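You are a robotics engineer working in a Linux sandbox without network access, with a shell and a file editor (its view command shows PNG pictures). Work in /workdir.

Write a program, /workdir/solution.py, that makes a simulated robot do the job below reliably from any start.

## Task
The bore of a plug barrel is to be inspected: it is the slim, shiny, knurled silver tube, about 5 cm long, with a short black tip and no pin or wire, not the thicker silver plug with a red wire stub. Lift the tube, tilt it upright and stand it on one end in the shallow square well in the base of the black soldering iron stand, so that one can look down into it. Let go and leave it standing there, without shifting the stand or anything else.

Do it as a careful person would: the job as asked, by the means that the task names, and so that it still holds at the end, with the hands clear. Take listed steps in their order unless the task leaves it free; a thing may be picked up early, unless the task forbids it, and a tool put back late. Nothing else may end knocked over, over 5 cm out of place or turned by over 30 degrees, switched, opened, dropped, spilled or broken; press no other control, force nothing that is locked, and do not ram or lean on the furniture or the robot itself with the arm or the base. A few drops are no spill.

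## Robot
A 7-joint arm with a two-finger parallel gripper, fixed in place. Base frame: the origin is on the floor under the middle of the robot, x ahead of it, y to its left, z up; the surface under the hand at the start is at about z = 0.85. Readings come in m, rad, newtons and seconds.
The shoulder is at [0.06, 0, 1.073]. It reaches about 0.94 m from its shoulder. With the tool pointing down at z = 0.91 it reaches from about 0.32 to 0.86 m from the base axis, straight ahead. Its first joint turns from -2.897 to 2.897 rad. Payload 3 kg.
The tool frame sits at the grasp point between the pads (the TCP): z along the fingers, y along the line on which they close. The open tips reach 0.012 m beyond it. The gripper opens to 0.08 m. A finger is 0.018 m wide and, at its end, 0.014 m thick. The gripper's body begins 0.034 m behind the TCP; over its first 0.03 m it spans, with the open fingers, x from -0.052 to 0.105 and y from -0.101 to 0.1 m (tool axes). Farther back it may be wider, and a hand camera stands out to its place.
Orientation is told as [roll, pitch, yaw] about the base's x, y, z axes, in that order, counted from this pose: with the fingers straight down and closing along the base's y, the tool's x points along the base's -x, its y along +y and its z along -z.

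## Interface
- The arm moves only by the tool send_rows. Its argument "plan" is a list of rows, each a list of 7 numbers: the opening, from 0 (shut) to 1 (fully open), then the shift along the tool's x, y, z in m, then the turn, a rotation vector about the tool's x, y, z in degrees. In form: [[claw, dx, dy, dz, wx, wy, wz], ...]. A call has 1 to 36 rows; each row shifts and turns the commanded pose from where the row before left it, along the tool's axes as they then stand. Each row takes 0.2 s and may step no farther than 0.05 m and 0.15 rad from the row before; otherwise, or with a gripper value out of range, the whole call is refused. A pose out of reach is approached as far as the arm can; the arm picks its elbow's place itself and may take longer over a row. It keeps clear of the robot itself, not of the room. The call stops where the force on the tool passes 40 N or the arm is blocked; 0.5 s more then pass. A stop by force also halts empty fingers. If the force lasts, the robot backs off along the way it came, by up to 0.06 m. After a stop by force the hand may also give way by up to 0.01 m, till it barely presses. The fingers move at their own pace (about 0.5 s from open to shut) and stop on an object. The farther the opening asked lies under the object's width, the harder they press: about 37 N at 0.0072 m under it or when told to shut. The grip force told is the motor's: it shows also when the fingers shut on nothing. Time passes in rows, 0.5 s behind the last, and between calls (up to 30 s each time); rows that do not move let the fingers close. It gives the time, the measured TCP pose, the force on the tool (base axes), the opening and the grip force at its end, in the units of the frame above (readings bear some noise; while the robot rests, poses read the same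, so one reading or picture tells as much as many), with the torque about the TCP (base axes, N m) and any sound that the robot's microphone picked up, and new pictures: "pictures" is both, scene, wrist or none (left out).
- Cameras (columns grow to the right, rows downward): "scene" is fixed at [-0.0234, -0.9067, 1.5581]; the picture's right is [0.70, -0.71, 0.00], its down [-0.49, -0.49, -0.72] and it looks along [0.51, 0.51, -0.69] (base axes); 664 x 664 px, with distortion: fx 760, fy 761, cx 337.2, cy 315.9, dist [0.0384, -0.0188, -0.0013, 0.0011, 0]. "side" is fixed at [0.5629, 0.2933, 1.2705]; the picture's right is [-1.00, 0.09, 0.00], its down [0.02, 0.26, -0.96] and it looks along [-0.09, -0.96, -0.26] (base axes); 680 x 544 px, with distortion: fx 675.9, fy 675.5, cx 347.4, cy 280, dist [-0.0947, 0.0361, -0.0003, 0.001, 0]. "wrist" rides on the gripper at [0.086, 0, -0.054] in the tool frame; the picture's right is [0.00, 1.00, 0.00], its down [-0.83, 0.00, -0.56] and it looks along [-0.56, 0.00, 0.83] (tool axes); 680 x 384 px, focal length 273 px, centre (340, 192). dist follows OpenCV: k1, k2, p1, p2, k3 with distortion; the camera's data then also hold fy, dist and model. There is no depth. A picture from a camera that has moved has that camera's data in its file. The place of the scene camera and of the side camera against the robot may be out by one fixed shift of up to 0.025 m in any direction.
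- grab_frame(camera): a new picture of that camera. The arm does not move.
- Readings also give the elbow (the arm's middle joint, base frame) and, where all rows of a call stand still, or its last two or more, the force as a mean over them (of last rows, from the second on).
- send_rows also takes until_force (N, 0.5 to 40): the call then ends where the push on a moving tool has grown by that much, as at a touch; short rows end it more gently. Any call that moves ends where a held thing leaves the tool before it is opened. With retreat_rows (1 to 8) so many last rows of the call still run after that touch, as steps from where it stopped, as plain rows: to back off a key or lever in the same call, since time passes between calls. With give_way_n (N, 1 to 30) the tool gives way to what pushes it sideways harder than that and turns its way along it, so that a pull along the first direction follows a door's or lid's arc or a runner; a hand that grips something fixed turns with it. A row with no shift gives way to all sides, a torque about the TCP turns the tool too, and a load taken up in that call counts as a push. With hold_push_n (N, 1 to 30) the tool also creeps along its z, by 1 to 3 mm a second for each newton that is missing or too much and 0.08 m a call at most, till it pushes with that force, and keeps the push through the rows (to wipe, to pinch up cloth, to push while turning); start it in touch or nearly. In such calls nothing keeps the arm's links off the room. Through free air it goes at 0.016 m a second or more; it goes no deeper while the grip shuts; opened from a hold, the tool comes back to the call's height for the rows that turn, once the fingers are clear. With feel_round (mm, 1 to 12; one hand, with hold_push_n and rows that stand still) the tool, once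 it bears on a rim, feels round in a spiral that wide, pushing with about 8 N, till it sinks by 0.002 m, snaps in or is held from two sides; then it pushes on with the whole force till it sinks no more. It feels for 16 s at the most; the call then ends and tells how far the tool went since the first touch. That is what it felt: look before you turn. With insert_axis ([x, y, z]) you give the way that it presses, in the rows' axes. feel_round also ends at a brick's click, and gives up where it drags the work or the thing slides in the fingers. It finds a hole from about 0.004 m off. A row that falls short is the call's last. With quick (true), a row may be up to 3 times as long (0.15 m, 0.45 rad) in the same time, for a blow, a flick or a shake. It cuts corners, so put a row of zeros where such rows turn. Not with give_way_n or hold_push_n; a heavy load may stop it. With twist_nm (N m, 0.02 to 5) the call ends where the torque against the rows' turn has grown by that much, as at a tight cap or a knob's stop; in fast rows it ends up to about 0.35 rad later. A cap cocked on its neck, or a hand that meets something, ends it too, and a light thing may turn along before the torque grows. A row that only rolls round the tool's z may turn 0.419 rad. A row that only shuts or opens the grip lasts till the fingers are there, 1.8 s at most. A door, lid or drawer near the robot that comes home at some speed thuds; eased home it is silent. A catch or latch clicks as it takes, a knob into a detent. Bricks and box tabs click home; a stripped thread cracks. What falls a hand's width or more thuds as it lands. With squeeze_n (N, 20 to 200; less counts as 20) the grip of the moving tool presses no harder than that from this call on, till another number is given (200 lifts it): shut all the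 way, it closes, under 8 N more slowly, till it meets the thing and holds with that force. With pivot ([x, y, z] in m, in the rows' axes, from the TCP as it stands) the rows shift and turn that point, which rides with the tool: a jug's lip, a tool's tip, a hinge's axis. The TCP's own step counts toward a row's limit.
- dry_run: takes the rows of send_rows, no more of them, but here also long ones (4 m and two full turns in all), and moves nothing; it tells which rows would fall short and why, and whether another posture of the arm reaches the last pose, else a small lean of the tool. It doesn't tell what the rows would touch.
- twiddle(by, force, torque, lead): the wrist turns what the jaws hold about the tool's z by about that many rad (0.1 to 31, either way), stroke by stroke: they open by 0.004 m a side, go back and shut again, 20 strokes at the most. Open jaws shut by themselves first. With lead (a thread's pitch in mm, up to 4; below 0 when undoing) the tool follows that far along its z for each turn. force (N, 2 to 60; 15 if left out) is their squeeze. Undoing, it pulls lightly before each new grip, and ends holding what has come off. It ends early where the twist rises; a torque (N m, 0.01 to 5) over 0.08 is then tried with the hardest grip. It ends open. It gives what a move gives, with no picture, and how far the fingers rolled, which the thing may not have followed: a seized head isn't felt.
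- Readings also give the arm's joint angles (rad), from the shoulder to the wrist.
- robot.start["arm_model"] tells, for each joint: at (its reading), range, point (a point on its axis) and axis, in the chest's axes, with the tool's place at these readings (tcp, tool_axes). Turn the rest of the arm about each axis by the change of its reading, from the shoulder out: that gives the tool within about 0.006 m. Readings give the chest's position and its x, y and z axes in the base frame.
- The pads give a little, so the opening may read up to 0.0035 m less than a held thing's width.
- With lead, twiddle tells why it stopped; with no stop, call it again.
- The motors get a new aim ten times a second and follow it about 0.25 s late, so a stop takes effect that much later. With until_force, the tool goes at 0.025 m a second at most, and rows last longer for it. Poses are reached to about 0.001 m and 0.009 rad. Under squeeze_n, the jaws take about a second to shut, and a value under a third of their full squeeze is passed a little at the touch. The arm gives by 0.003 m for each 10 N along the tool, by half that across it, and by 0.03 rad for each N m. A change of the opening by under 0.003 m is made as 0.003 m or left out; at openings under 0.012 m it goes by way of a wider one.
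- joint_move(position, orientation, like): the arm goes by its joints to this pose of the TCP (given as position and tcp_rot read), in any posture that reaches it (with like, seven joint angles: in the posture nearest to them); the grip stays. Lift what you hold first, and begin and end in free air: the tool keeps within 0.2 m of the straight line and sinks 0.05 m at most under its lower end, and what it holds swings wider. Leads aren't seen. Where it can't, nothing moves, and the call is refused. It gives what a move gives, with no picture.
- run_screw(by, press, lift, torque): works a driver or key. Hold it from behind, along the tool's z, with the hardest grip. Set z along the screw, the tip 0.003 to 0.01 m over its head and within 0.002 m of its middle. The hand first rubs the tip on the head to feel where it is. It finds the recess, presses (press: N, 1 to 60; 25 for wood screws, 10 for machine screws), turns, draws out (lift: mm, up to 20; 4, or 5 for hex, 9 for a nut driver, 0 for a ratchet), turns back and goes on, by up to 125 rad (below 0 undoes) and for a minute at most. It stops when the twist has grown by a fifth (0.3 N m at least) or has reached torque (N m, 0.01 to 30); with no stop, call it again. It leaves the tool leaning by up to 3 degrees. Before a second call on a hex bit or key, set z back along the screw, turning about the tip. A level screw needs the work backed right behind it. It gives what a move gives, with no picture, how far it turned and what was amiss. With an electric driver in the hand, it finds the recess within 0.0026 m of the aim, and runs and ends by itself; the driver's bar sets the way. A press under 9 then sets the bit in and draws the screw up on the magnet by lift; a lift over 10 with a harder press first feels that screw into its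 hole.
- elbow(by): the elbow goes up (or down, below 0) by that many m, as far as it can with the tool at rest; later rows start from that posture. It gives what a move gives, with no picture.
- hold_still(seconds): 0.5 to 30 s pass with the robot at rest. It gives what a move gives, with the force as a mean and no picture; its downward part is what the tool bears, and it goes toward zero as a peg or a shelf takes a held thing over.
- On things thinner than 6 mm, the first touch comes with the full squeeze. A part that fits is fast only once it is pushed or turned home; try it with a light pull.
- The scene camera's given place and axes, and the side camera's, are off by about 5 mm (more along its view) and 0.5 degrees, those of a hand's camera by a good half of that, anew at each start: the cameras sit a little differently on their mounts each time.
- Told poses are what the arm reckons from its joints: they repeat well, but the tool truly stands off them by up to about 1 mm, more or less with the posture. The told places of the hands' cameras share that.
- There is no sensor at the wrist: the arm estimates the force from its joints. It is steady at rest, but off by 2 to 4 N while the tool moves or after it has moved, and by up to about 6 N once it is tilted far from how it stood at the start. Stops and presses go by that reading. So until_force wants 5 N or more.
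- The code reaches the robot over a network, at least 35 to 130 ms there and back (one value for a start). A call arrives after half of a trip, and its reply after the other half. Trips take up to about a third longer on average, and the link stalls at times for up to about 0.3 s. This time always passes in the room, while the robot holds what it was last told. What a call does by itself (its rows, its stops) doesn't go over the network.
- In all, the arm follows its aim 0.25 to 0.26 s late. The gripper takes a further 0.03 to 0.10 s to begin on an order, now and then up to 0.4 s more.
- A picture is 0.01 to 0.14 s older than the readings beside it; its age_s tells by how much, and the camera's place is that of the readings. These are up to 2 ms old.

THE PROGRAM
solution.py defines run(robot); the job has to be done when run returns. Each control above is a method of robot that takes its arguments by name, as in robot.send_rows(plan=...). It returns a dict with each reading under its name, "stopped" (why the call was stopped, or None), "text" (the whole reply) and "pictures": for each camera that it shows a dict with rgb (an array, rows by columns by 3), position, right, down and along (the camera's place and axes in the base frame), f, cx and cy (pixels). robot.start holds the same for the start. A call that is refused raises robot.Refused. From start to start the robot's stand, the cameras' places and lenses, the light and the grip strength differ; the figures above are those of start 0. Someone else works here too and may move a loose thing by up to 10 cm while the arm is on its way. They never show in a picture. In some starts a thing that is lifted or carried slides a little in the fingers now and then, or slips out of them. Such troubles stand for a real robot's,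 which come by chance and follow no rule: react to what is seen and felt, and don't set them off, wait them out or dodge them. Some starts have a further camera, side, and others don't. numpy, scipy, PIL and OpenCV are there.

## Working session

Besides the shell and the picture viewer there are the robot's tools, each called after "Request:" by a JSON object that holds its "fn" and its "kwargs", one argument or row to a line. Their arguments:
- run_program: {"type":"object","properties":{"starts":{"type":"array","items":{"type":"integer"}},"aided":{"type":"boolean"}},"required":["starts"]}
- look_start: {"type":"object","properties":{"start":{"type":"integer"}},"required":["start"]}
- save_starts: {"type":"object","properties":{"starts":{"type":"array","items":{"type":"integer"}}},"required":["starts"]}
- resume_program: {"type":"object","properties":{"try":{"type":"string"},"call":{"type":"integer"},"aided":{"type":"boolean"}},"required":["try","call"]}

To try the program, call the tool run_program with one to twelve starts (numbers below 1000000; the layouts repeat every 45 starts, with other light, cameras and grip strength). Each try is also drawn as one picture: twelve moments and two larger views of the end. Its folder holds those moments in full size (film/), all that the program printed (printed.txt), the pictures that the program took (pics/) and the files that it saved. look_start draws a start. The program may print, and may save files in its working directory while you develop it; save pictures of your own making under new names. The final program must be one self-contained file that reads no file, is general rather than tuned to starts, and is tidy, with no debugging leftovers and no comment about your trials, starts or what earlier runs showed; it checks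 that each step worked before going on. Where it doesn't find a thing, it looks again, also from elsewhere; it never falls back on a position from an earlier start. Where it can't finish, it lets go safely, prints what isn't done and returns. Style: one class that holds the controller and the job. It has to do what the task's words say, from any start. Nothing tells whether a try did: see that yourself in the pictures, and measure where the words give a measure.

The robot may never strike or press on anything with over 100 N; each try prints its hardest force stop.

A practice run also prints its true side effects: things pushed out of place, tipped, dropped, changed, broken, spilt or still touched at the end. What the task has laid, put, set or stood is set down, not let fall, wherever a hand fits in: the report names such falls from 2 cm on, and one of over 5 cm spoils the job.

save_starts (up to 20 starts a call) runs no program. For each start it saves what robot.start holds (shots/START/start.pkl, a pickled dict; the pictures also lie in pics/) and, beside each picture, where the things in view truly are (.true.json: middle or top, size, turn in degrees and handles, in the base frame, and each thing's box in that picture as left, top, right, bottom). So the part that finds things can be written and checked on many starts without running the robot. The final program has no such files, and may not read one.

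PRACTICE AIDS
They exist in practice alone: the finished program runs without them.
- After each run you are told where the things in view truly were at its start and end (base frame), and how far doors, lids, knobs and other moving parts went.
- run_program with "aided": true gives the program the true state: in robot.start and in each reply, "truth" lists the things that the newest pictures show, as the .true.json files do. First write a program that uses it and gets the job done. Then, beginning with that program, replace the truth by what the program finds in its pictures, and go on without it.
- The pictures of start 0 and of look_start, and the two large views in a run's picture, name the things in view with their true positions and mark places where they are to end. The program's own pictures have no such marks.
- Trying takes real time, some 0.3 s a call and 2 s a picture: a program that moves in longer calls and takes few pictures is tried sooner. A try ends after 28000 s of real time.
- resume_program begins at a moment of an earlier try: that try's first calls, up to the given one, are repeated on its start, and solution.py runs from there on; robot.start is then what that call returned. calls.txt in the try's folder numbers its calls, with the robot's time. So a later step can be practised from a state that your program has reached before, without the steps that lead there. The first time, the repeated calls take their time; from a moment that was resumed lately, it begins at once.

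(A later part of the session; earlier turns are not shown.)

View /workdir/v/m1.png

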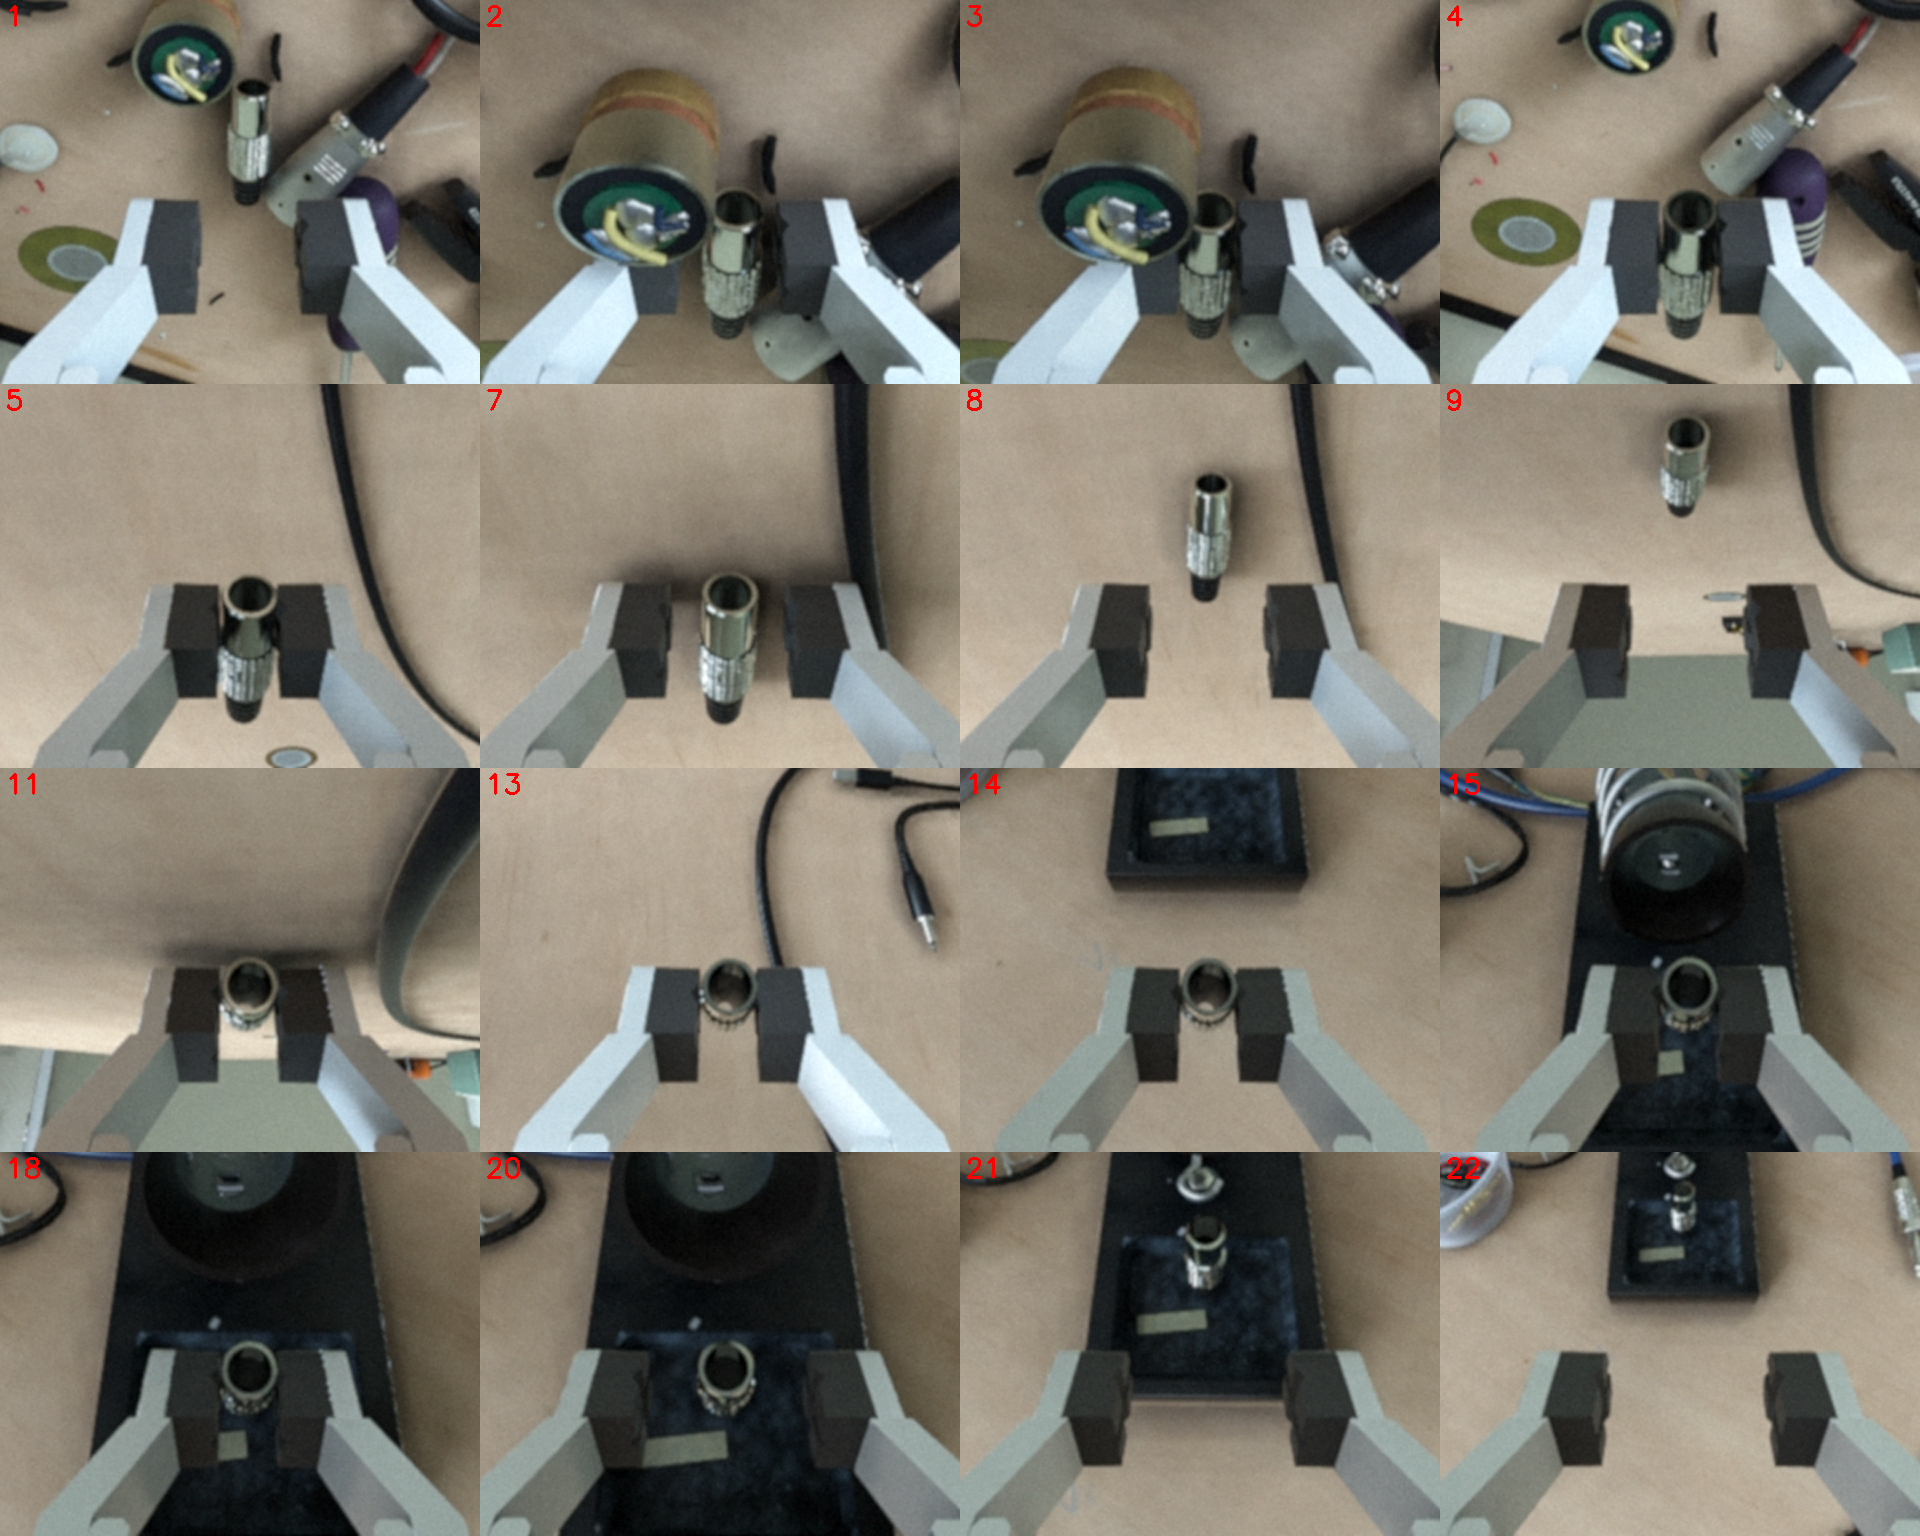

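View /workdir/v/m2.png

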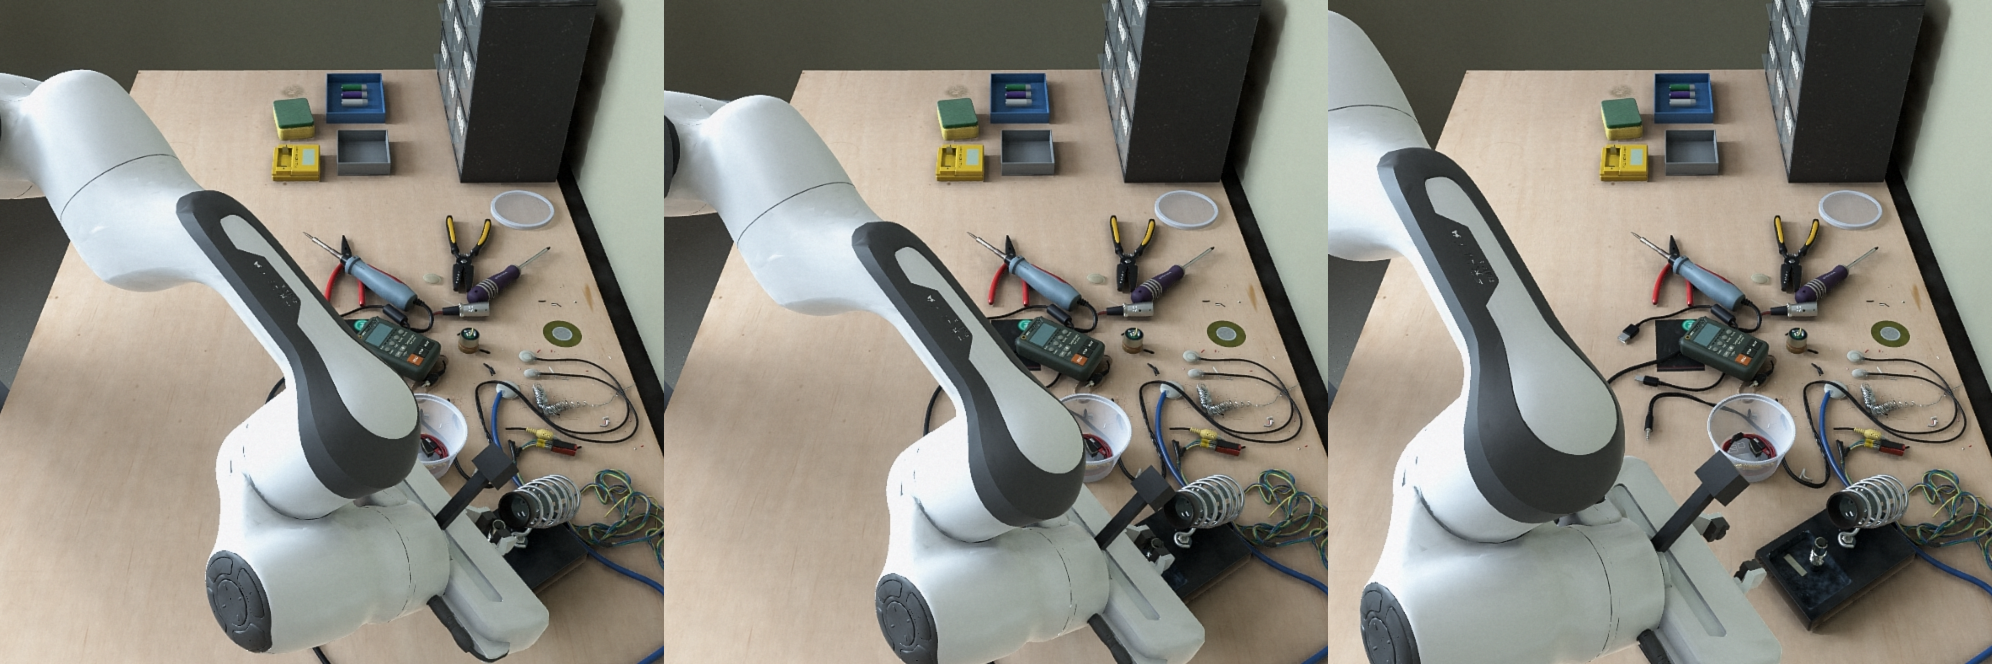

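Request:
{"fn": "run_program", "kwargs": {
  "starts": [1,2,3,4,5,6,7,8,9,10,11,12],
  "aided": true
}}

```text
start 1: the program ran to its end; ended at 40 s after 47 calls; force stops 0; side effects: none; picture: runs/007_start1/film.png
truly, at the start (base frame, m): knurled plug barrel middle [0.715, -0.452, 0.857], turned 86.0 degrees; iron stand sponge well top [0.419, -0.667, 0.861], turned 167.0 degrees; small jack plug middle [0.442, -0.419, 0.855], turned -142.0 degrees; mini usb plug middle [0.489, -0.366, 0.854], turned -61.0 degrees; clear plastic tub middle [0.49, -0.531, 0.879], turned -135.0 degrees; taped red lead middle [0.49, -0.53, 0.862], turned -135.0 degrees; recorder power key middle [0.571, -0.407, 0.879], slid to -0.0 (shut 0.0, open 0.001); usb plug middle [0.53, -0.289, 0.854], turned 7.0 degrees; new brass piezo disc middle [0.159, -0.555, 0.85], turned -135.0 degrees; recorder gain minus key middle [0.575, -0.422, 0.879], slid to -0.0 (shut 0.0, open 0.001); soldering iron cord middle [0.38, -0.609, 0.856]; recorder file key middle [0.583, -0.404, 0.879], slid to -0.0 (shut 0.0, open 0.001); recorder gain plus key middle [0.586, -0.42, 0.879], slid to -0.0 (shut 0.0, open 0.001); recorder record key middle [0.582, -0.443, 0.879], slid to -0.0 (shut 0.0, open 0.001); recorder mark key middle [0.595, -0.401, 0.879], slid to -0.0 (shut 0.0, open 0.001); thick black insulation offcut middle [0.54, -0.491, 0.852], turned -135.0 degrees
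truly, at the end (base frame, m): knurled plug barrel middle [0.432, -0.671, 0.885], turned -13.0 degrees; iron stand sponge well top [0.419, -0.667, 0.861], turned 167.0 degrees; soldering iron cord middle [0.38, -0.609, 0.856]; soldering iron stand middle [0.461, -0.677, 0.906], turned 167.0 degrees; new brass piezo disc middle [0.159, -0.555, 0.85], turned -135.0 degrees; clear plastic tub middle [0.49, -0.531, 0.879], turned -135.0 degrees; jack plug of the blue cable middle [0.408, -0.812, 0.857], turned -157.0 degrees; taped red lead middle [0.49, -0.53, 0.862], turned -135.0 degrees; string of hot glue middle [0.516, -0.589, 0.851], turned -135.0 degrees; amplifier gain knob middle [0.184, -0.851, 0.903], turned to 0.0 degrees (shut 0.0, open 270.0); blue microphone cable middle [0.537, -0.699, 0.854]; brass tip cleaner middle [0.081, -0.661, 0.859], turned -135.0 degrees; tip cleaner tray middle [0.081, -0.661, 0.854], turned -135.0 degrees; small jack plug middle [0.442, -0.419, 0.855], turned -142.0 degrees; taped splice middle [0.574, -0.604, 0.853], turned -135.0 degrees; test amplifier middle [0.166, -0.873, 0.873], turned -135.0 degrees
truly, parts that move: recorder power key slides from 0 (shut) to 1 (open) mm: -0 at the start, -0 to -0 on the way, -0 at the end; recorder gain minus key slides from 0 (shut) to 1 (open) mm: -0 at the start, -0 to -0 on the way, -0 at the end; recorder file key slides from 0 (shut) to 1 (open) mm: -0 at the start, -0 to -0 on the way, -0 at the end; recorder gain plus key slides from 0 (shut) to 1 (open) mm: -0 at the start, -0 to -0 on the way, -0 at the end; recorder record key slides from 0 (shut) to 1 (open) mm: -0 at the start, -0 to -0 on the way, -0 at the end; recorder mark key slides from 0 (shut) to 1 (open) mm: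 -0 at the start, -0 to -0 on the way, -0 at the end; recorder play key slides from 0 (shut) to 1 (open) mm: -0 at the start, -0 to -0 on the way, -0 at the end; recorder stop key slides from 0 (shut) to 1 (open) mm: -0 at the start, -0 to -0 on the way, -0 at the end
-10.   -0.2  19.9]
go [ 0.3216 -0.6445  0.941 ] err [-0.3  0.6 -0.3] [ 0.37  0.15 -0.41] None q [-0.618, 0.731, -0.887, 1.864, 1.864, 1.311, 0.951] F [3.0, -1.2, 0.0] w 0.0105 t 32.1
front 14 {'name': 'knurled plug barrel', 'centre': [0.334, -0.647, 0.922], 'size': [0.014, 0.014, 0.048], 'yaw': -12.0, 'tilt': 179, 'foot_top_z': [0.898, 0.946]} in hand [-10.3   0.2  20.4]
go [ 0.419 -0.667  0.941] err [-0.6  0.3  0.2] [-0.26  0.07 -0.03] None q [-0.578, 0.84, -0.82, 1.663, 1.943, 1.196, 1.063] F [1.4, -1.5, 0.6] w 0.0105 t 33.3
over 15 {'name': 'knurled plug barrel', 'centre': [0.431, -0.67, 0.921], 'size': [0.014, 0.014, 0.048], 'yaw': -13.0, 'tilt': 179, 'foot_top_z': [0.897, 0.945]} in hand [-11.7   0.3  21. ]
go [ 0.419 -0.667  0.916] err [-0.1 -0.4 -0.2] [-0.21 -0.06  0.06] None q [-0.604, 0.88, -0.789, 1.648, 1.972, 1.196, 1.033] F [2.6, -2.5, 1.9] w 0.0105 t 34.2
over 17 {'name': 'knurled plug barrel', 'centre': [0.432, -0.671, 0.896], 'size': [0.014, 0.014, 0.048], 'yaw': -13.0, 'tilt': 179, 'foot_top_z': [0.872, 0.92]} in hand [-11.2   0.5  21.3]
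go [ 0.419 -0.667  0.891] err [ 0.4 -0.4 14.2] [-0.13  0.04  0.17] stopped in row 8: the force on the tool changed by as much as was asked; the commanded pose now lies on the row's line, as far along as the tool got q [-0.614, 0.895, -0.775, 1.641, 1.979, 1.194, 1.023] F [1.7, -1.9, 1.3] w 0.0105 t 36.5
touch 18 {'name': 'knurled plug barrel', 'centre': [0.432, -0.671, 0.885], 'size': [0.014, 0.014, 0.048], 'yaw': -13.0, 'tilt': 179, 'foot_top_z': [0.861, 0.909]} in hand [-11.7   0.7  21. ]
grip 0.0347 0.1 [2.0, -1.8, 0.9] None
open 20 {'name': 'knurled plug barrel', 'centre': [0.432, -0.671, 0.885], 'size': [0.014, 0.014, 0.048], 'yaw': -13.0, 'tilt': 180, 'foot_top_z': [0.861, 0.909]} in hand [-11.7   0.7  21. ]
go [ 0.3764 -0.6575  0.9287] err [-0.1  0.5 -0.3] [0.2  0.25 0.04] None q [-0.618, 0.798, -0.815, 1.752, 1.911, 1.237, 0.997] F [3.0, -1.1, 0.1] w 0.0347 t 39.1
back 21 {'name': 'knurled plug barrel', 'centre': [0.432, -0.671, 0.885], 'size': [0.014, 0.014, 0.048], 'yaw': -13.0, 'tilt': 180, 'foot_top_z': [0.861, 0.909]} in hand [-11.    1.3  71.1]
go [ 0.3162 -0.6436  1.0015] err [ 0.4 -0.  -0. ] [-0.31 -0.04 -0.25] None q [-0.579, 0.618, -0.941, 1.876, 1.772, 1.297, 1.018] F [2.5, -2.1, 0.4] w 0.0347 t 40.3
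back 22 {'name': 'knurled plug barrel', 'centre': [0.432, -0.671, 0.885], 'size': [0.014, 0.014, 0.048], 'yaw': -13.0, 'tilt': 180, 'foot_top_z': [0.861, 0.909]} in hand [-47.5  -0.4 159.3]

start 2: the program ran to its end; ended at 41 s after 47 calls; force stops 0; side effects: none; picture: runs/007_start2/film.png
truly, at the start (base frame, m): knurled plug barrel middle [0.679, -0.487, 0.857], turned 86.0 degrees; iron stand sponge well top [0.384, -0.703, 0.861], turned 167.0 degrees; small jack plug middle [0.406, -0.454, 0.855], turned -141.0 degrees; new brass piezo disc middle [0.124, -0.59, 0.85], turned -135.0 degrees; mini usb plug middle [0.454, -0.401, 0.854], turned -61.0 degrees; soldering iron cord middle [0.345, -0.645, 0.856]; clear plastic tub middle [0.454, -0.567, 0.879], turned -135.0 degrees; taped red lead middle [0.455, -0.565, 0.862], turned -135.0 degrees; usb plug middle [0.495, -0.324, 0.854], turned 7.0 degrees; recorder gain minus key middle [0.54, -0.457, 0.879], slid to -0.0 (shut 0.0, open 0.001); recorder record key middle [0.547, -0.478, 0.879], slid to -0.0 (shut 0.0, open 0.001); recorder gain plus key middle [0.551, -0.455, 0.879], slid to -0.0 (shut 0.0, open 0.001); small clear bag middle [0.531, -0.384, 0.85], its own corners [[0.541, -0.328, 0.85], [0.475, -0.397, 0.85], [0.52, -0.44, 0.85], [0.586, -0.37, 0.85]], 100% lying open; brass tip cleaner middle [0.046, -0.696, 0.859], turned -135.0 degrees; usb lead end middle [0.536, -0.443, 0.854]; tip cleaner tray middle [0.046, -0.696, 0.854], turned -135.0 degrees
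truly, at the end (base frame, m): knurled plug barrel middle [0.4, -0.706, 0.885], turned -14.0 degrees; iron stand sponge well top [0.385, -0.702, 0.861], turned 167.0 degrees; soldering iron cord middle [0.345, -0.645, 0.856]; soldering iron stand middle [0.426, -0.712, 0.906], turned 167.0 degrees; new brass piezo disc middle [0.124, -0.59, 0.85], turned -135.0 degrees; clear plastic tub middle [0.454, -0.567, 0.879], turned -135.0 degrees; jack plug of the blue cable middle [0.373, -0.847, 0.857], turned -157.0 degrees; taped red lead middle [0.455, -0.565, 0.862], turned -135.0 degrees; string of hot glue middle [0.481, -0.625, 0.851], turned -135.0 degrees; amplifier power key middle [0.128, -0.865, 0.895], slid to -0.0 (shut 0.0, open 0.001); amplifier gain knob middle [0.149, -0.887, 0.903], turned to 0.0 degrees (shut 0.0, open 270.0); blue microphone cable middle [0.502, -0.735, 0.854]; brass tip cleaner middle [0.046, -0.696, 0.859], turned -135.0 degrees; tip cleaner tray middle [0.046, -0.696, 0.854], turned -135.0 degrees; taped splice middle [0.539, -0.639, 0.853], turned -135.0 degrees; small jack plug middle [0.406, -0.454, 0.855], turned -141.0 degrees
truly, parts that move: recorder gain minus key slides from 0 (shut) to 1 (open) mm: -0 at the start, -0 to -0 on the way, -0 at the end; recorder record key slides from 0 (shut) to 1 (open) mm: -0 at the start, -0 to -0 on the way, -0 at the end; recorder gain plus key slides from 0 (shut) to 1 (open) mm: -0 at the start, -0 to -0 on the way, -0 at the end; recorder play key slides from 0 (shut) to 1 (open) mm: -0 at the start, -0 to -0 on the way, -0 at the end; recorder stop key slides from 0 (shut) to 1 (open) mm: -0 at the start, -0 to -0 on the way, -0 at the end; recorder erase key slides from 0 (shut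) to 1 (open) mm: -0 at the start, -0 to -0 on the way, -0 at the end; recorder mark key slides from 0 (shut) to 1 (open) mm: -0 at the start, -0 to -0 on the way, -0 at the end; recorder file key slides from 0 (shut) to 1 (open) mm: -0 at the start, -0 to -0 on the way, -0 at the end
9]} in hand [-13.1   0.1  22. ]
go [ 0.2866 -0.6805  0.941 ] err [ 0.  -0.5 -1.3] [ 0.24 -0.17  0.01] None q [-1.042, 0.656, -0.469, 1.726, 1.634, 1.176, 0.948] F [-1.4, 1.3, 3.2] w 0.011 t 32.6
front 14 {'name': 'knurled plug barrel', 'centre': [0.301, -0.683, 0.918], 'size': [0.014, 0.014, 0.048], 'yaw': -14.0, 'tilt': 175, 'foot_top_z': [0.893, 0.942]} in hand [-12.4  -1.2  23. ]
go [ 0.384 -0.703  0.941] err [0.1 0.9 0.4] [-0.08  0.14 -0.19] None q [-0.967, 0.757, -0.407, 1.545, 1.679, 1.044, 1.056] F [-2.2, 1.7, 3.0] w 0.011 t 33.8
over 15 {'name': 'knurled plug barrel', 'centre': [0.398, -0.705, 0.919], 'size': [0.014, 0.014, 0.048], 'yaw': -14.0, 'tilt': 175, 'foot_top_z': [0.895, 0.944]} in hand [-13.1  -0.4  23.1]
go [ 0.384 -0.703  0.916] err [-0.1 -0.3  0.1] [-0.1   0.03  0.27] None q [-0.986, 0.806, -0.391, 1.522, 1.698, 1.052, 1.021] F [-0.4, 0.4, 2.0] w 0.011 t 34.6
over 17 {'name': 'knurled plug barrel', 'centre': [0.397, -0.706, 0.894], 'size': [0.014, 0.014, 0.048], 'yaw': -14.0, 'tilt': 175, 'foot_top_z': [0.87, 0.918]} in hand [-13.2  -0.3  22.2]
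go [ 0.384 -0.703  0.891] err [ 0.4 -0.2 16.3] [-0.04  0.07  0.32] stopped in row 6: the force on the tool changed by as much as was asked; the commanded pose now lies on the row's line, as far along as the tool got q [-0.988, 0.82, -0.386, 1.517, 1.705, 1.049, 1.012] F [-0.8, 0.6, 4.1] w 0.011 t 36.6
touch 18 {'name': 'knurled plug barrel', 'centre': [0.398, -0.706, 0.885], 'size': [0.014, 0.014, 0.048], 'yaw': -14.0, 'tilt': 175, 'foot_top_z': [0.861, 0.91]} in hand [-13.1  -0.3  22.7]
grip 0.035 0.0 [-0.8, 0.5, 3.9] None
open 20 {'name': 'knurled plug barrel', 'centre': [0.4, -0.706, 0.885], 'size': [0.014, 0.014, 0.048], 'yaw': -14.0, 'tilt': 180, 'foot_top_z': [0.861, 0.909]} in hand [-12.2  -0.7  24.5]
go [ 0.3414 -0.6933  0.9308] err [-0.6  0.4  0.1] [ 0.24 -0.05 -0.16] None q [-1.016, 0.721, -0.412, 1.628, 1.669, 1.096, 0.991] F [0.4, 0.4, 2.6] w 0.035 t 39.2
back 21 {'name': 'knurled plug barrel', 'centre': [0.4, -0.706, 0.885], 'size': [0.014, 0.014, 0.048], 'yaw': -14.0, 'tilt': 180, 'foot_top_z': [0.861, 0.909]} in hand [-12.1  -0.5  75.1]
go [ 0.2812 -0.6794  1.0036] err [ 0.5 -0.5  0.2] [ 0.03 -0.24  0.05] None q [-1.04, 0.541, -0.478, 1.742, 1.546, 1.175, 1.037] F [-2.4, 0.9, 1.9] w 0.035 t 40.6
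back 22 {'name': 'knurled plug barrel', 'centre': [0.4, -0.706, 0.885], 'size': [0.014, 0.014, 0.048], 'yaw': -14.0, 'tilt': 180, 'foot_top_z': [0.861, 0.909]} in hand [-48.7  -0.9 162.5]

start 3: the program ran to its end; ended at 41 s after 47 calls; force stops 0; side effects: none; picture: runs/007_start3/film.png
truly, at the start (base frame, m): knurled plug barrel middle [0.644, -0.522, 0.857], turned 86.0 degrees; iron stand sponge well top [0.348, -0.738, 0.861], turned 167.0 degrees; small jack plug middle [0.371, -0.489, 0.855], turned -142.0 degrees; mini usb plug middle [0.419, -0.437, 0.854], turned -61.0 degrees; usb plug middle [0.459, -0.36, 0.854], turned 7.0 degrees; recorder power key middle [0.501, -0.477, 0.879], slid to -0.0 (shut 0.0, open 0.001); new brass piezo disc middle [0.088, -0.626, 0.85], turned -135.0 degrees; clear plastic tub middle [0.419, -0.602, 0.879], turned -135.0 degrees; recorder gain minus key middle [0.505, -0.493, 0.879], slid to -0.0 (shut 0.0, open 0.001); recorder file key middle [0.512, -0.475, 0.879], slid to -0.0 (shut 0.0, open 0.001); small clear bag middle [0.495, -0.419, 0.85], its own corners [[0.506, -0.363, 0.85], [0.44, -0.433, 0.85], [0.485, -0.476, 0.85], [0.551, -0.406, 0.85]], 100% lying open
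truly, at the end (base frame, m): knurled plug barrel middle [0.357, -0.74, 0.885], turned -13.0 degrees; iron stand sponge well top [0.348, -0.738, 0.861], turned 167.0 degrees; soldering iron cord middle [0.31, -0.68, 0.856]; soldering iron stand middle [0.39, -0.748, 0.906], turned 167.0 degrees; new brass piezo disc middle [0.088, -0.626, 0.85], turned -135.0 degrees; clear plastic tub middle [0.419, -0.602, 0.879], turned -135.0 degrees; jack plug of the blue cable middle [0.337, -0.883, 0.857], turned -157.0 degrees; taped red lead middle [0.419, -0.601, 0.862], turned -135.0 degrees; string of hot glue middle [0.445, -0.66, 0.851], turned -135.0 degrees; amplifier gain knob middle [0.113, -0.922, 0.903], turned to 0.0 degrees (shut 0.0, open 270.0); blue microphone cable middle [0.466, -0.77, 0.854]; brass tip cleaner middle [0.011, -0.732, 0.859], turned -135.0 degrees; tip cleaner tray middle [0.011, -0.732, 0.854], turned -135.0 degrees; small jack plug middle [0.371, -0.489, 0.855], turned -142.0 degrees; taped splice middle [0.503, -0.674, 0.853], turned -135.0 degrees; test amplifier middle [0.095, -0.944, 0.873], turned -135.0 degrees
truly, parts that move: recorder power key slides from 0 (shut) to 1 (open) mm: -0 at the start, -0 to -0 on the way, -0 at the end; recorder gain minus key slides from 0 (shut) to 1 (open) mm: -0 at the start, -0 to -0 on the way, -0 at the end; recorder file key slides from 0 (shut) to 1 (open) mm: -0 at the start, -0 to -0 on the way, -0 at the end; recorder play key slides from 0 (shut) to 1 (open) mm: -0 at the start, -0 to -0 on the way, -0 at the end; recorder stop key slides from 0 (shut) to 1 (open) mm: -0 at the start, -0 to -0 on the way, -0 at the end; recorder erase key slides from 0 (shut) to 1 (open) mm: -0 at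 the start, -0 to -0 on the way, -0 at the end; recorder mark key slides from 0 (shut) to 1 (open) mm: -0 at the start, -0 to -0 on the way, -0 at the end; recorder gain plus key slides from 0 (shut) to 1 (open) mm: -0 at the start, -0 to -0 on the way, -0 at the end
and [-14.2  -0.   18.1]
go [ 0.2506 -0.7155  0.941 ] err [-1.9  0.4 -0.3] [-0.15  0.45 -0.21] None q [-1.134, 0.735, -0.466, 1.593, 1.593, 1.229, 0.983] F [0.3, 0.3, 0.6] w 0.0112 t 32.8
front 14 {'name': 'knurled plug barrel', 'centre': [0.257, -0.717, 0.916], 'size': [0.014, 0.014, 0.048], 'yaw': -13.0, 'tilt': 179, 'foot_top_z': [0.892, 0.941]} in hand [-17.7  -0.2  19.2]
go [ 0.348 -0.738  0.941] err [0.2 0.1 0.8] [ 0.    0.01 -0.21] None q [-1.063, 0.834, -0.401, 1.414, 1.634, 1.108, 1.1] F [0.6, -0.5, 1.5] w 0.0112 t 34.0
over 15 {'name': 'knurled plug barrel', 'centre': [0.357, -0.74, 0.918], 'size': [0.014, 0.014, 0.048], 'yaw': -13.0, 'tilt': 179, 'foot_top_z': [0.893, 0.942]} in hand [-16.8   0.   19.2]
go [ 0.348 -0.738  0.916] err [ 0.  -0.7  0.6] [-0.05 -0.22  0.3 ] None q [-1.08, 0.881, -0.386, 1.389, 1.649, 1.112, 1.068] F [0.2, -0.5, 1.9] w 0.0112 t 34.9
over 17 {'name': 'knurled plug barrel', 'centre': [0.357, -0.741, 0.892], 'size': [0.014, 0.014, 0.048], 'yaw': -13.0, 'tilt': 179, 'foot_top_z': [0.868, 0.916]} in hand [-17.4   0.3  19.7]
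go [ 0.348 -0.738  0.891] err [ 0.6 -0.4 18.3] [ 0.05 -0.01  0.29] stopped in row 7: the force on the tool changed by as much as was asked; the commanded pose now lies on the row's line, as far along as the tool got q [-1.082, 0.894, -0.38, 1.386, 1.653, 1.108, 1.061] F [0.2, -0.3, 1.4] w 0.0112 t 36.9
touch 18 {'name': 'knurled plug barrel', 'centre': [0.357, -0.74, 0.885], 'size': [0.014, 0.014, 0.048], 'yaw': -13.0, 'tilt': 179, 'foot_top_z': [0.861, 0.909]} in hand [-17.4  -0.3  19. ]
grip 0.0352 0.1 [0.4, -0.4, 0.9] None
open 20 {'name': 'knurled plug barrel', 'centre': [0.357, -0.74, 0.885], 'size': [0.014, 0.014, 0.048], 'yaw': -13.0, 'tilt': 180, 'foot_top_z': [0.861, 0.909]} in hand [-17.4  -0.3  19. ]
go [ 0.3056 -0.7285  0.9328] err [-0.1  0.5 -0.5] [ 0.03 -0.12 -0.23] None q [-1.108, 0.796, -0.405, 1.499, 1.621, 1.152, 1.033] F [0.9, -0.9, 1.6] w 0.0352 t 39.6
back 21 {'name': 'knurled plug barrel', 'centre': [0.357, -0.74, 0.885], 'size': [0.014, 0.014, 0.048], 'yaw': -13.0, 'tilt': 180, 'foot_top_z': [0.861, 0.909]} in hand [-17.1  -0.1  68.9]
go [ 0.2454 -0.7146  1.0056] err [ 0.5  0.4 -0.5] [ 0.13 -0.02 -0.13] None q [-1.14, 0.627, -0.468, 1.604, 1.515, 1.239, 1.077] F [1.6, -0.2, -0.2] w 0.0352 t 40.8
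back 22 {'name': 'knurled plug barrel', 'centre': [0.357, -0.74, 0.885], 'size': [0.014, 0.014, 0.048], 'yaw': -13.0, 'tilt': 180, 'foot_top_z': [0.861, 0.909]} in hand [-52.5   0.2 157.1]

start 4: the program ran to its end; ended at 42 s after 47 calls; force stops 0; side effects: none; picture: runs/007_start4/film.png
truly, at the start (base frame, m): knurled plug barrel middle [0.715, -0.452, 0.857], turned 86.0 degrees; iron stand sponge well top [0.419, -0.667, 0.861], turned 167.0 degrees; new brass piezo disc middle [0.159, -0.555, 0.85], turned -135.0 degrees; brass tip cleaner middle [0.081, -0.661, 0.859], turned -135.0 degrees; tip cleaner tray middle [0.081, -0.661, 0.854], turned -135.0 degrees; spool of solder middle [0.05, -0.771, 0.864], turned -135.0 degrees; amplifier power key middle [0.164, -0.829, 0.895], slid to -0.0 (shut 0.0, open 0.001)
truly, at the end (base frame, m): knurled plug barrel middle [0.428, -0.67, 0.885], turned -13.0 degrees; iron stand sponge well top [0.419, -0.667, 0.861], turned 167.0 degrees; soldering iron cord middle [0.381, -0.609, 0.856]; soldering iron stand middle [0.461, -0.677, 0.906], turned 167.0 degrees; new brass piezo disc middle [0.159, -0.555, 0.85], turned -135.0 degrees; clear plastic tub middle [0.49, -0.531, 0.879], turned -135.0 degrees; jack plug of the blue cable middle [0.408, -0.812, 0.857], turned -157.0 degrees; taped red lead middle [0.49, -0.53, 0.862], turned -135.0 degrees; string of hot glue middle [0.516, -0.589, 0.851], turned -135.0 degrees; amplifier gain knob middle [0.184, -0.851, 0.903], turned to 0.0 degrees (shut 0.0, open 270.0); blue microphone cable middle [0.537, -0.699, 0.854]; brass tip cleaner middle [0.081, -0.661, 0.859], turned -135.0 degrees; tip cleaner tray middle [0.081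, -0.661, 0.854], turned -135.0 degrees; small jack plug middle [0.442, -0.419, 0.855], turned -141.0 degrees; taped splice middle [0.574, -0.603, 0.853], turned -135.0 degrees; test amplifier middle [0.166, -0.873, 0.873], turned -135.0 degrees
truly, parts that move: amplifier power key slides from 0 (shut) to 1 (open) mm: -0 at the start, -0 to -0 on the way, -0 at the end; recorder play key slides from 0 (shut) to 1 (open) mm: -0 at the start, -0 to -0 on the way, -0 at the end; recorder stop key slides from 0 (shut) to 1 (open) mm: -0 at the start, -0 to -0 on the way, -0 at the end; recorder erase key slides from 0 (shut) to 1 (open) mm: -0 at the start, -0 to -0 on the way, -0 at the end; recorder mark key slides from 0 (shut) to 1 (open) mm: -0 at the start, -0 to -0 on the way, -0 at the end; recorder gain plus key slides from 0 (shut) to 1 (open) mm: -0 at the start, -0 to -0 on the way, -0 at the end; recorder record key slides from 0 (shut) to 1 (open) mm: -0 at the start, -0 to -0 on the way, -0 at the end; recorder file key slides from 0 (shut) to 1 (open) mm: -0 at the start, -0 to -0 on the way, -0 at the end
 hand [-15.8  -0.3  21.8]
go [ 0.3216 -0.6445  0.941 ] err [-1.2 -0.3 -0.2] [ 0.32  0.05 -0.23] None q [-0.934, 0.578, -0.489, 1.852, 1.681, 1.11, 0.915] F [-0.1, 1.5, 0.9] w 0.0104 t 33.6
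front 14 {'name': 'knurled plug barrel', 'centre': [0.331, -0.648, 0.917], 'size': [0.014, 0.014, 0.048], 'yaw': -14.0, 'tilt': 178, 'foot_top_z': [0.893, 0.941]} in hand [-15.8   0.8  21. ]
go [ 0.419 -0.667  0.941] err [ 1.4 -0.1  0.3] [-0.23 -0.18 -0.05] None q [-0.871, 0.698, -0.417, 1.646, 1.74, 0.991, 1.014] F [-1.4, 0.5, 1.0] w 0.0104 t 34.8
over 15 {'name': 'knurled plug barrel', 'centre': [0.431, -0.67, 0.917], 'size': [0.014, 0.014, 0.048], 'yaw': -13.0, 'tilt': 178, 'foot_top_z': [0.893, 0.941]} in hand [-16.4   0.4  21. ]
go [ 0.419 -0.667  0.916] err [-0.8  0.6 -0.1] [-0.14  0.22  0.06] None q [-0.881, 0.738, -0.405, 1.639, 1.761, 0.991, 0.979] F [-0.5, 0.3, 1.4] w 0.0104 t 35.9
over 17 {'name': 'knurled plug barrel', 'centre': [0.429, -0.67, 0.892], 'size': [0.014, 0.014, 0.048], 'yaw': -13.0, 'tilt': 178, 'foot_top_z': [0.867, 0.916]} in hand [-15.7   1.   21.3]
go [ 0.419 -0.667  0.891] err [-0.5  0.5 18.2] [-0.14  0.22 -0.05] stopped in row 6: the force on the tool changed by as much as was asked; the commanded pose now lies on the row's line, as far along as the tool got q [-0.887, 0.752, -0.4, 1.632, 1.768, 0.99, 0.972] F [0.7, 0.6, 3.2] w 0.0104 t 37.7
touch 18 {'name': 'knurled plug barrel', 'centre': [0.429, -0.67, 0.885], 'size': [0.014, 0.014, 0.048], 'yaw': -13.0, 'tilt': 178, 'foot_top_z': [0.861, 0.909]} in hand [-16.1   1.   21.1]
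grip 0.0346 0.1 [1.0, 0.6, 2.2] None
open 20 {'name': 'knurled plug barrel', 'centre': [0.428, -0.67, 0.885], 'size': [0.014, 0.014, 0.048], 'yaw': -13.0, 'tilt': 180, 'foot_top_z': [0.861, 0.909]} in hand [-16.6   1.2  20.3]
go [ 0.3755 -0.6566  0.9327] err [ 0.  -0.1 -0.1] [ 0.04 -0.42  0.33] None q [-0.916, 0.653, -0.428, 1.742, 1.721, 1.052, 0.949] F [-1.3, -0.5, 1.9] w 0.0346 t 40.4
back 21 {'name': 'knurled plug barrel', 'centre': [0.428, -0.67, 0.885], 'size': [0.014, 0.014, 0.048], 'yaw': -13.0, 'tilt': 180, 'foot_top_z': [0.861, 0.909]} in hand [-17.1   1.6  70. ]
go [ 0.3153 -0.6427  1.0055] err [0.5 0.4 0.4] [ 0.11 -0.02 -0.12] None q [-0.927, 0.45, -0.501, 1.873, 1.581, 1.094, 1.011] F [-0.8, -1.4, 1.3] w 0.0346 t 41.9
back 22 {'name': 'knurled plug barrel', 'centre': [0.428, -0.67, 0.885], 'size': [0.014, 0.014, 0.048], 'yaw': -13.0, 'tilt': 180, 'foot_top_z': [0.861, 0.909]} in hand [-52.5   1.7 158.8]

start 5: the program ran to its end; ended at 41 s after 47 calls; force stops 0; side effects: none; picture: runs/007_start5/film.png
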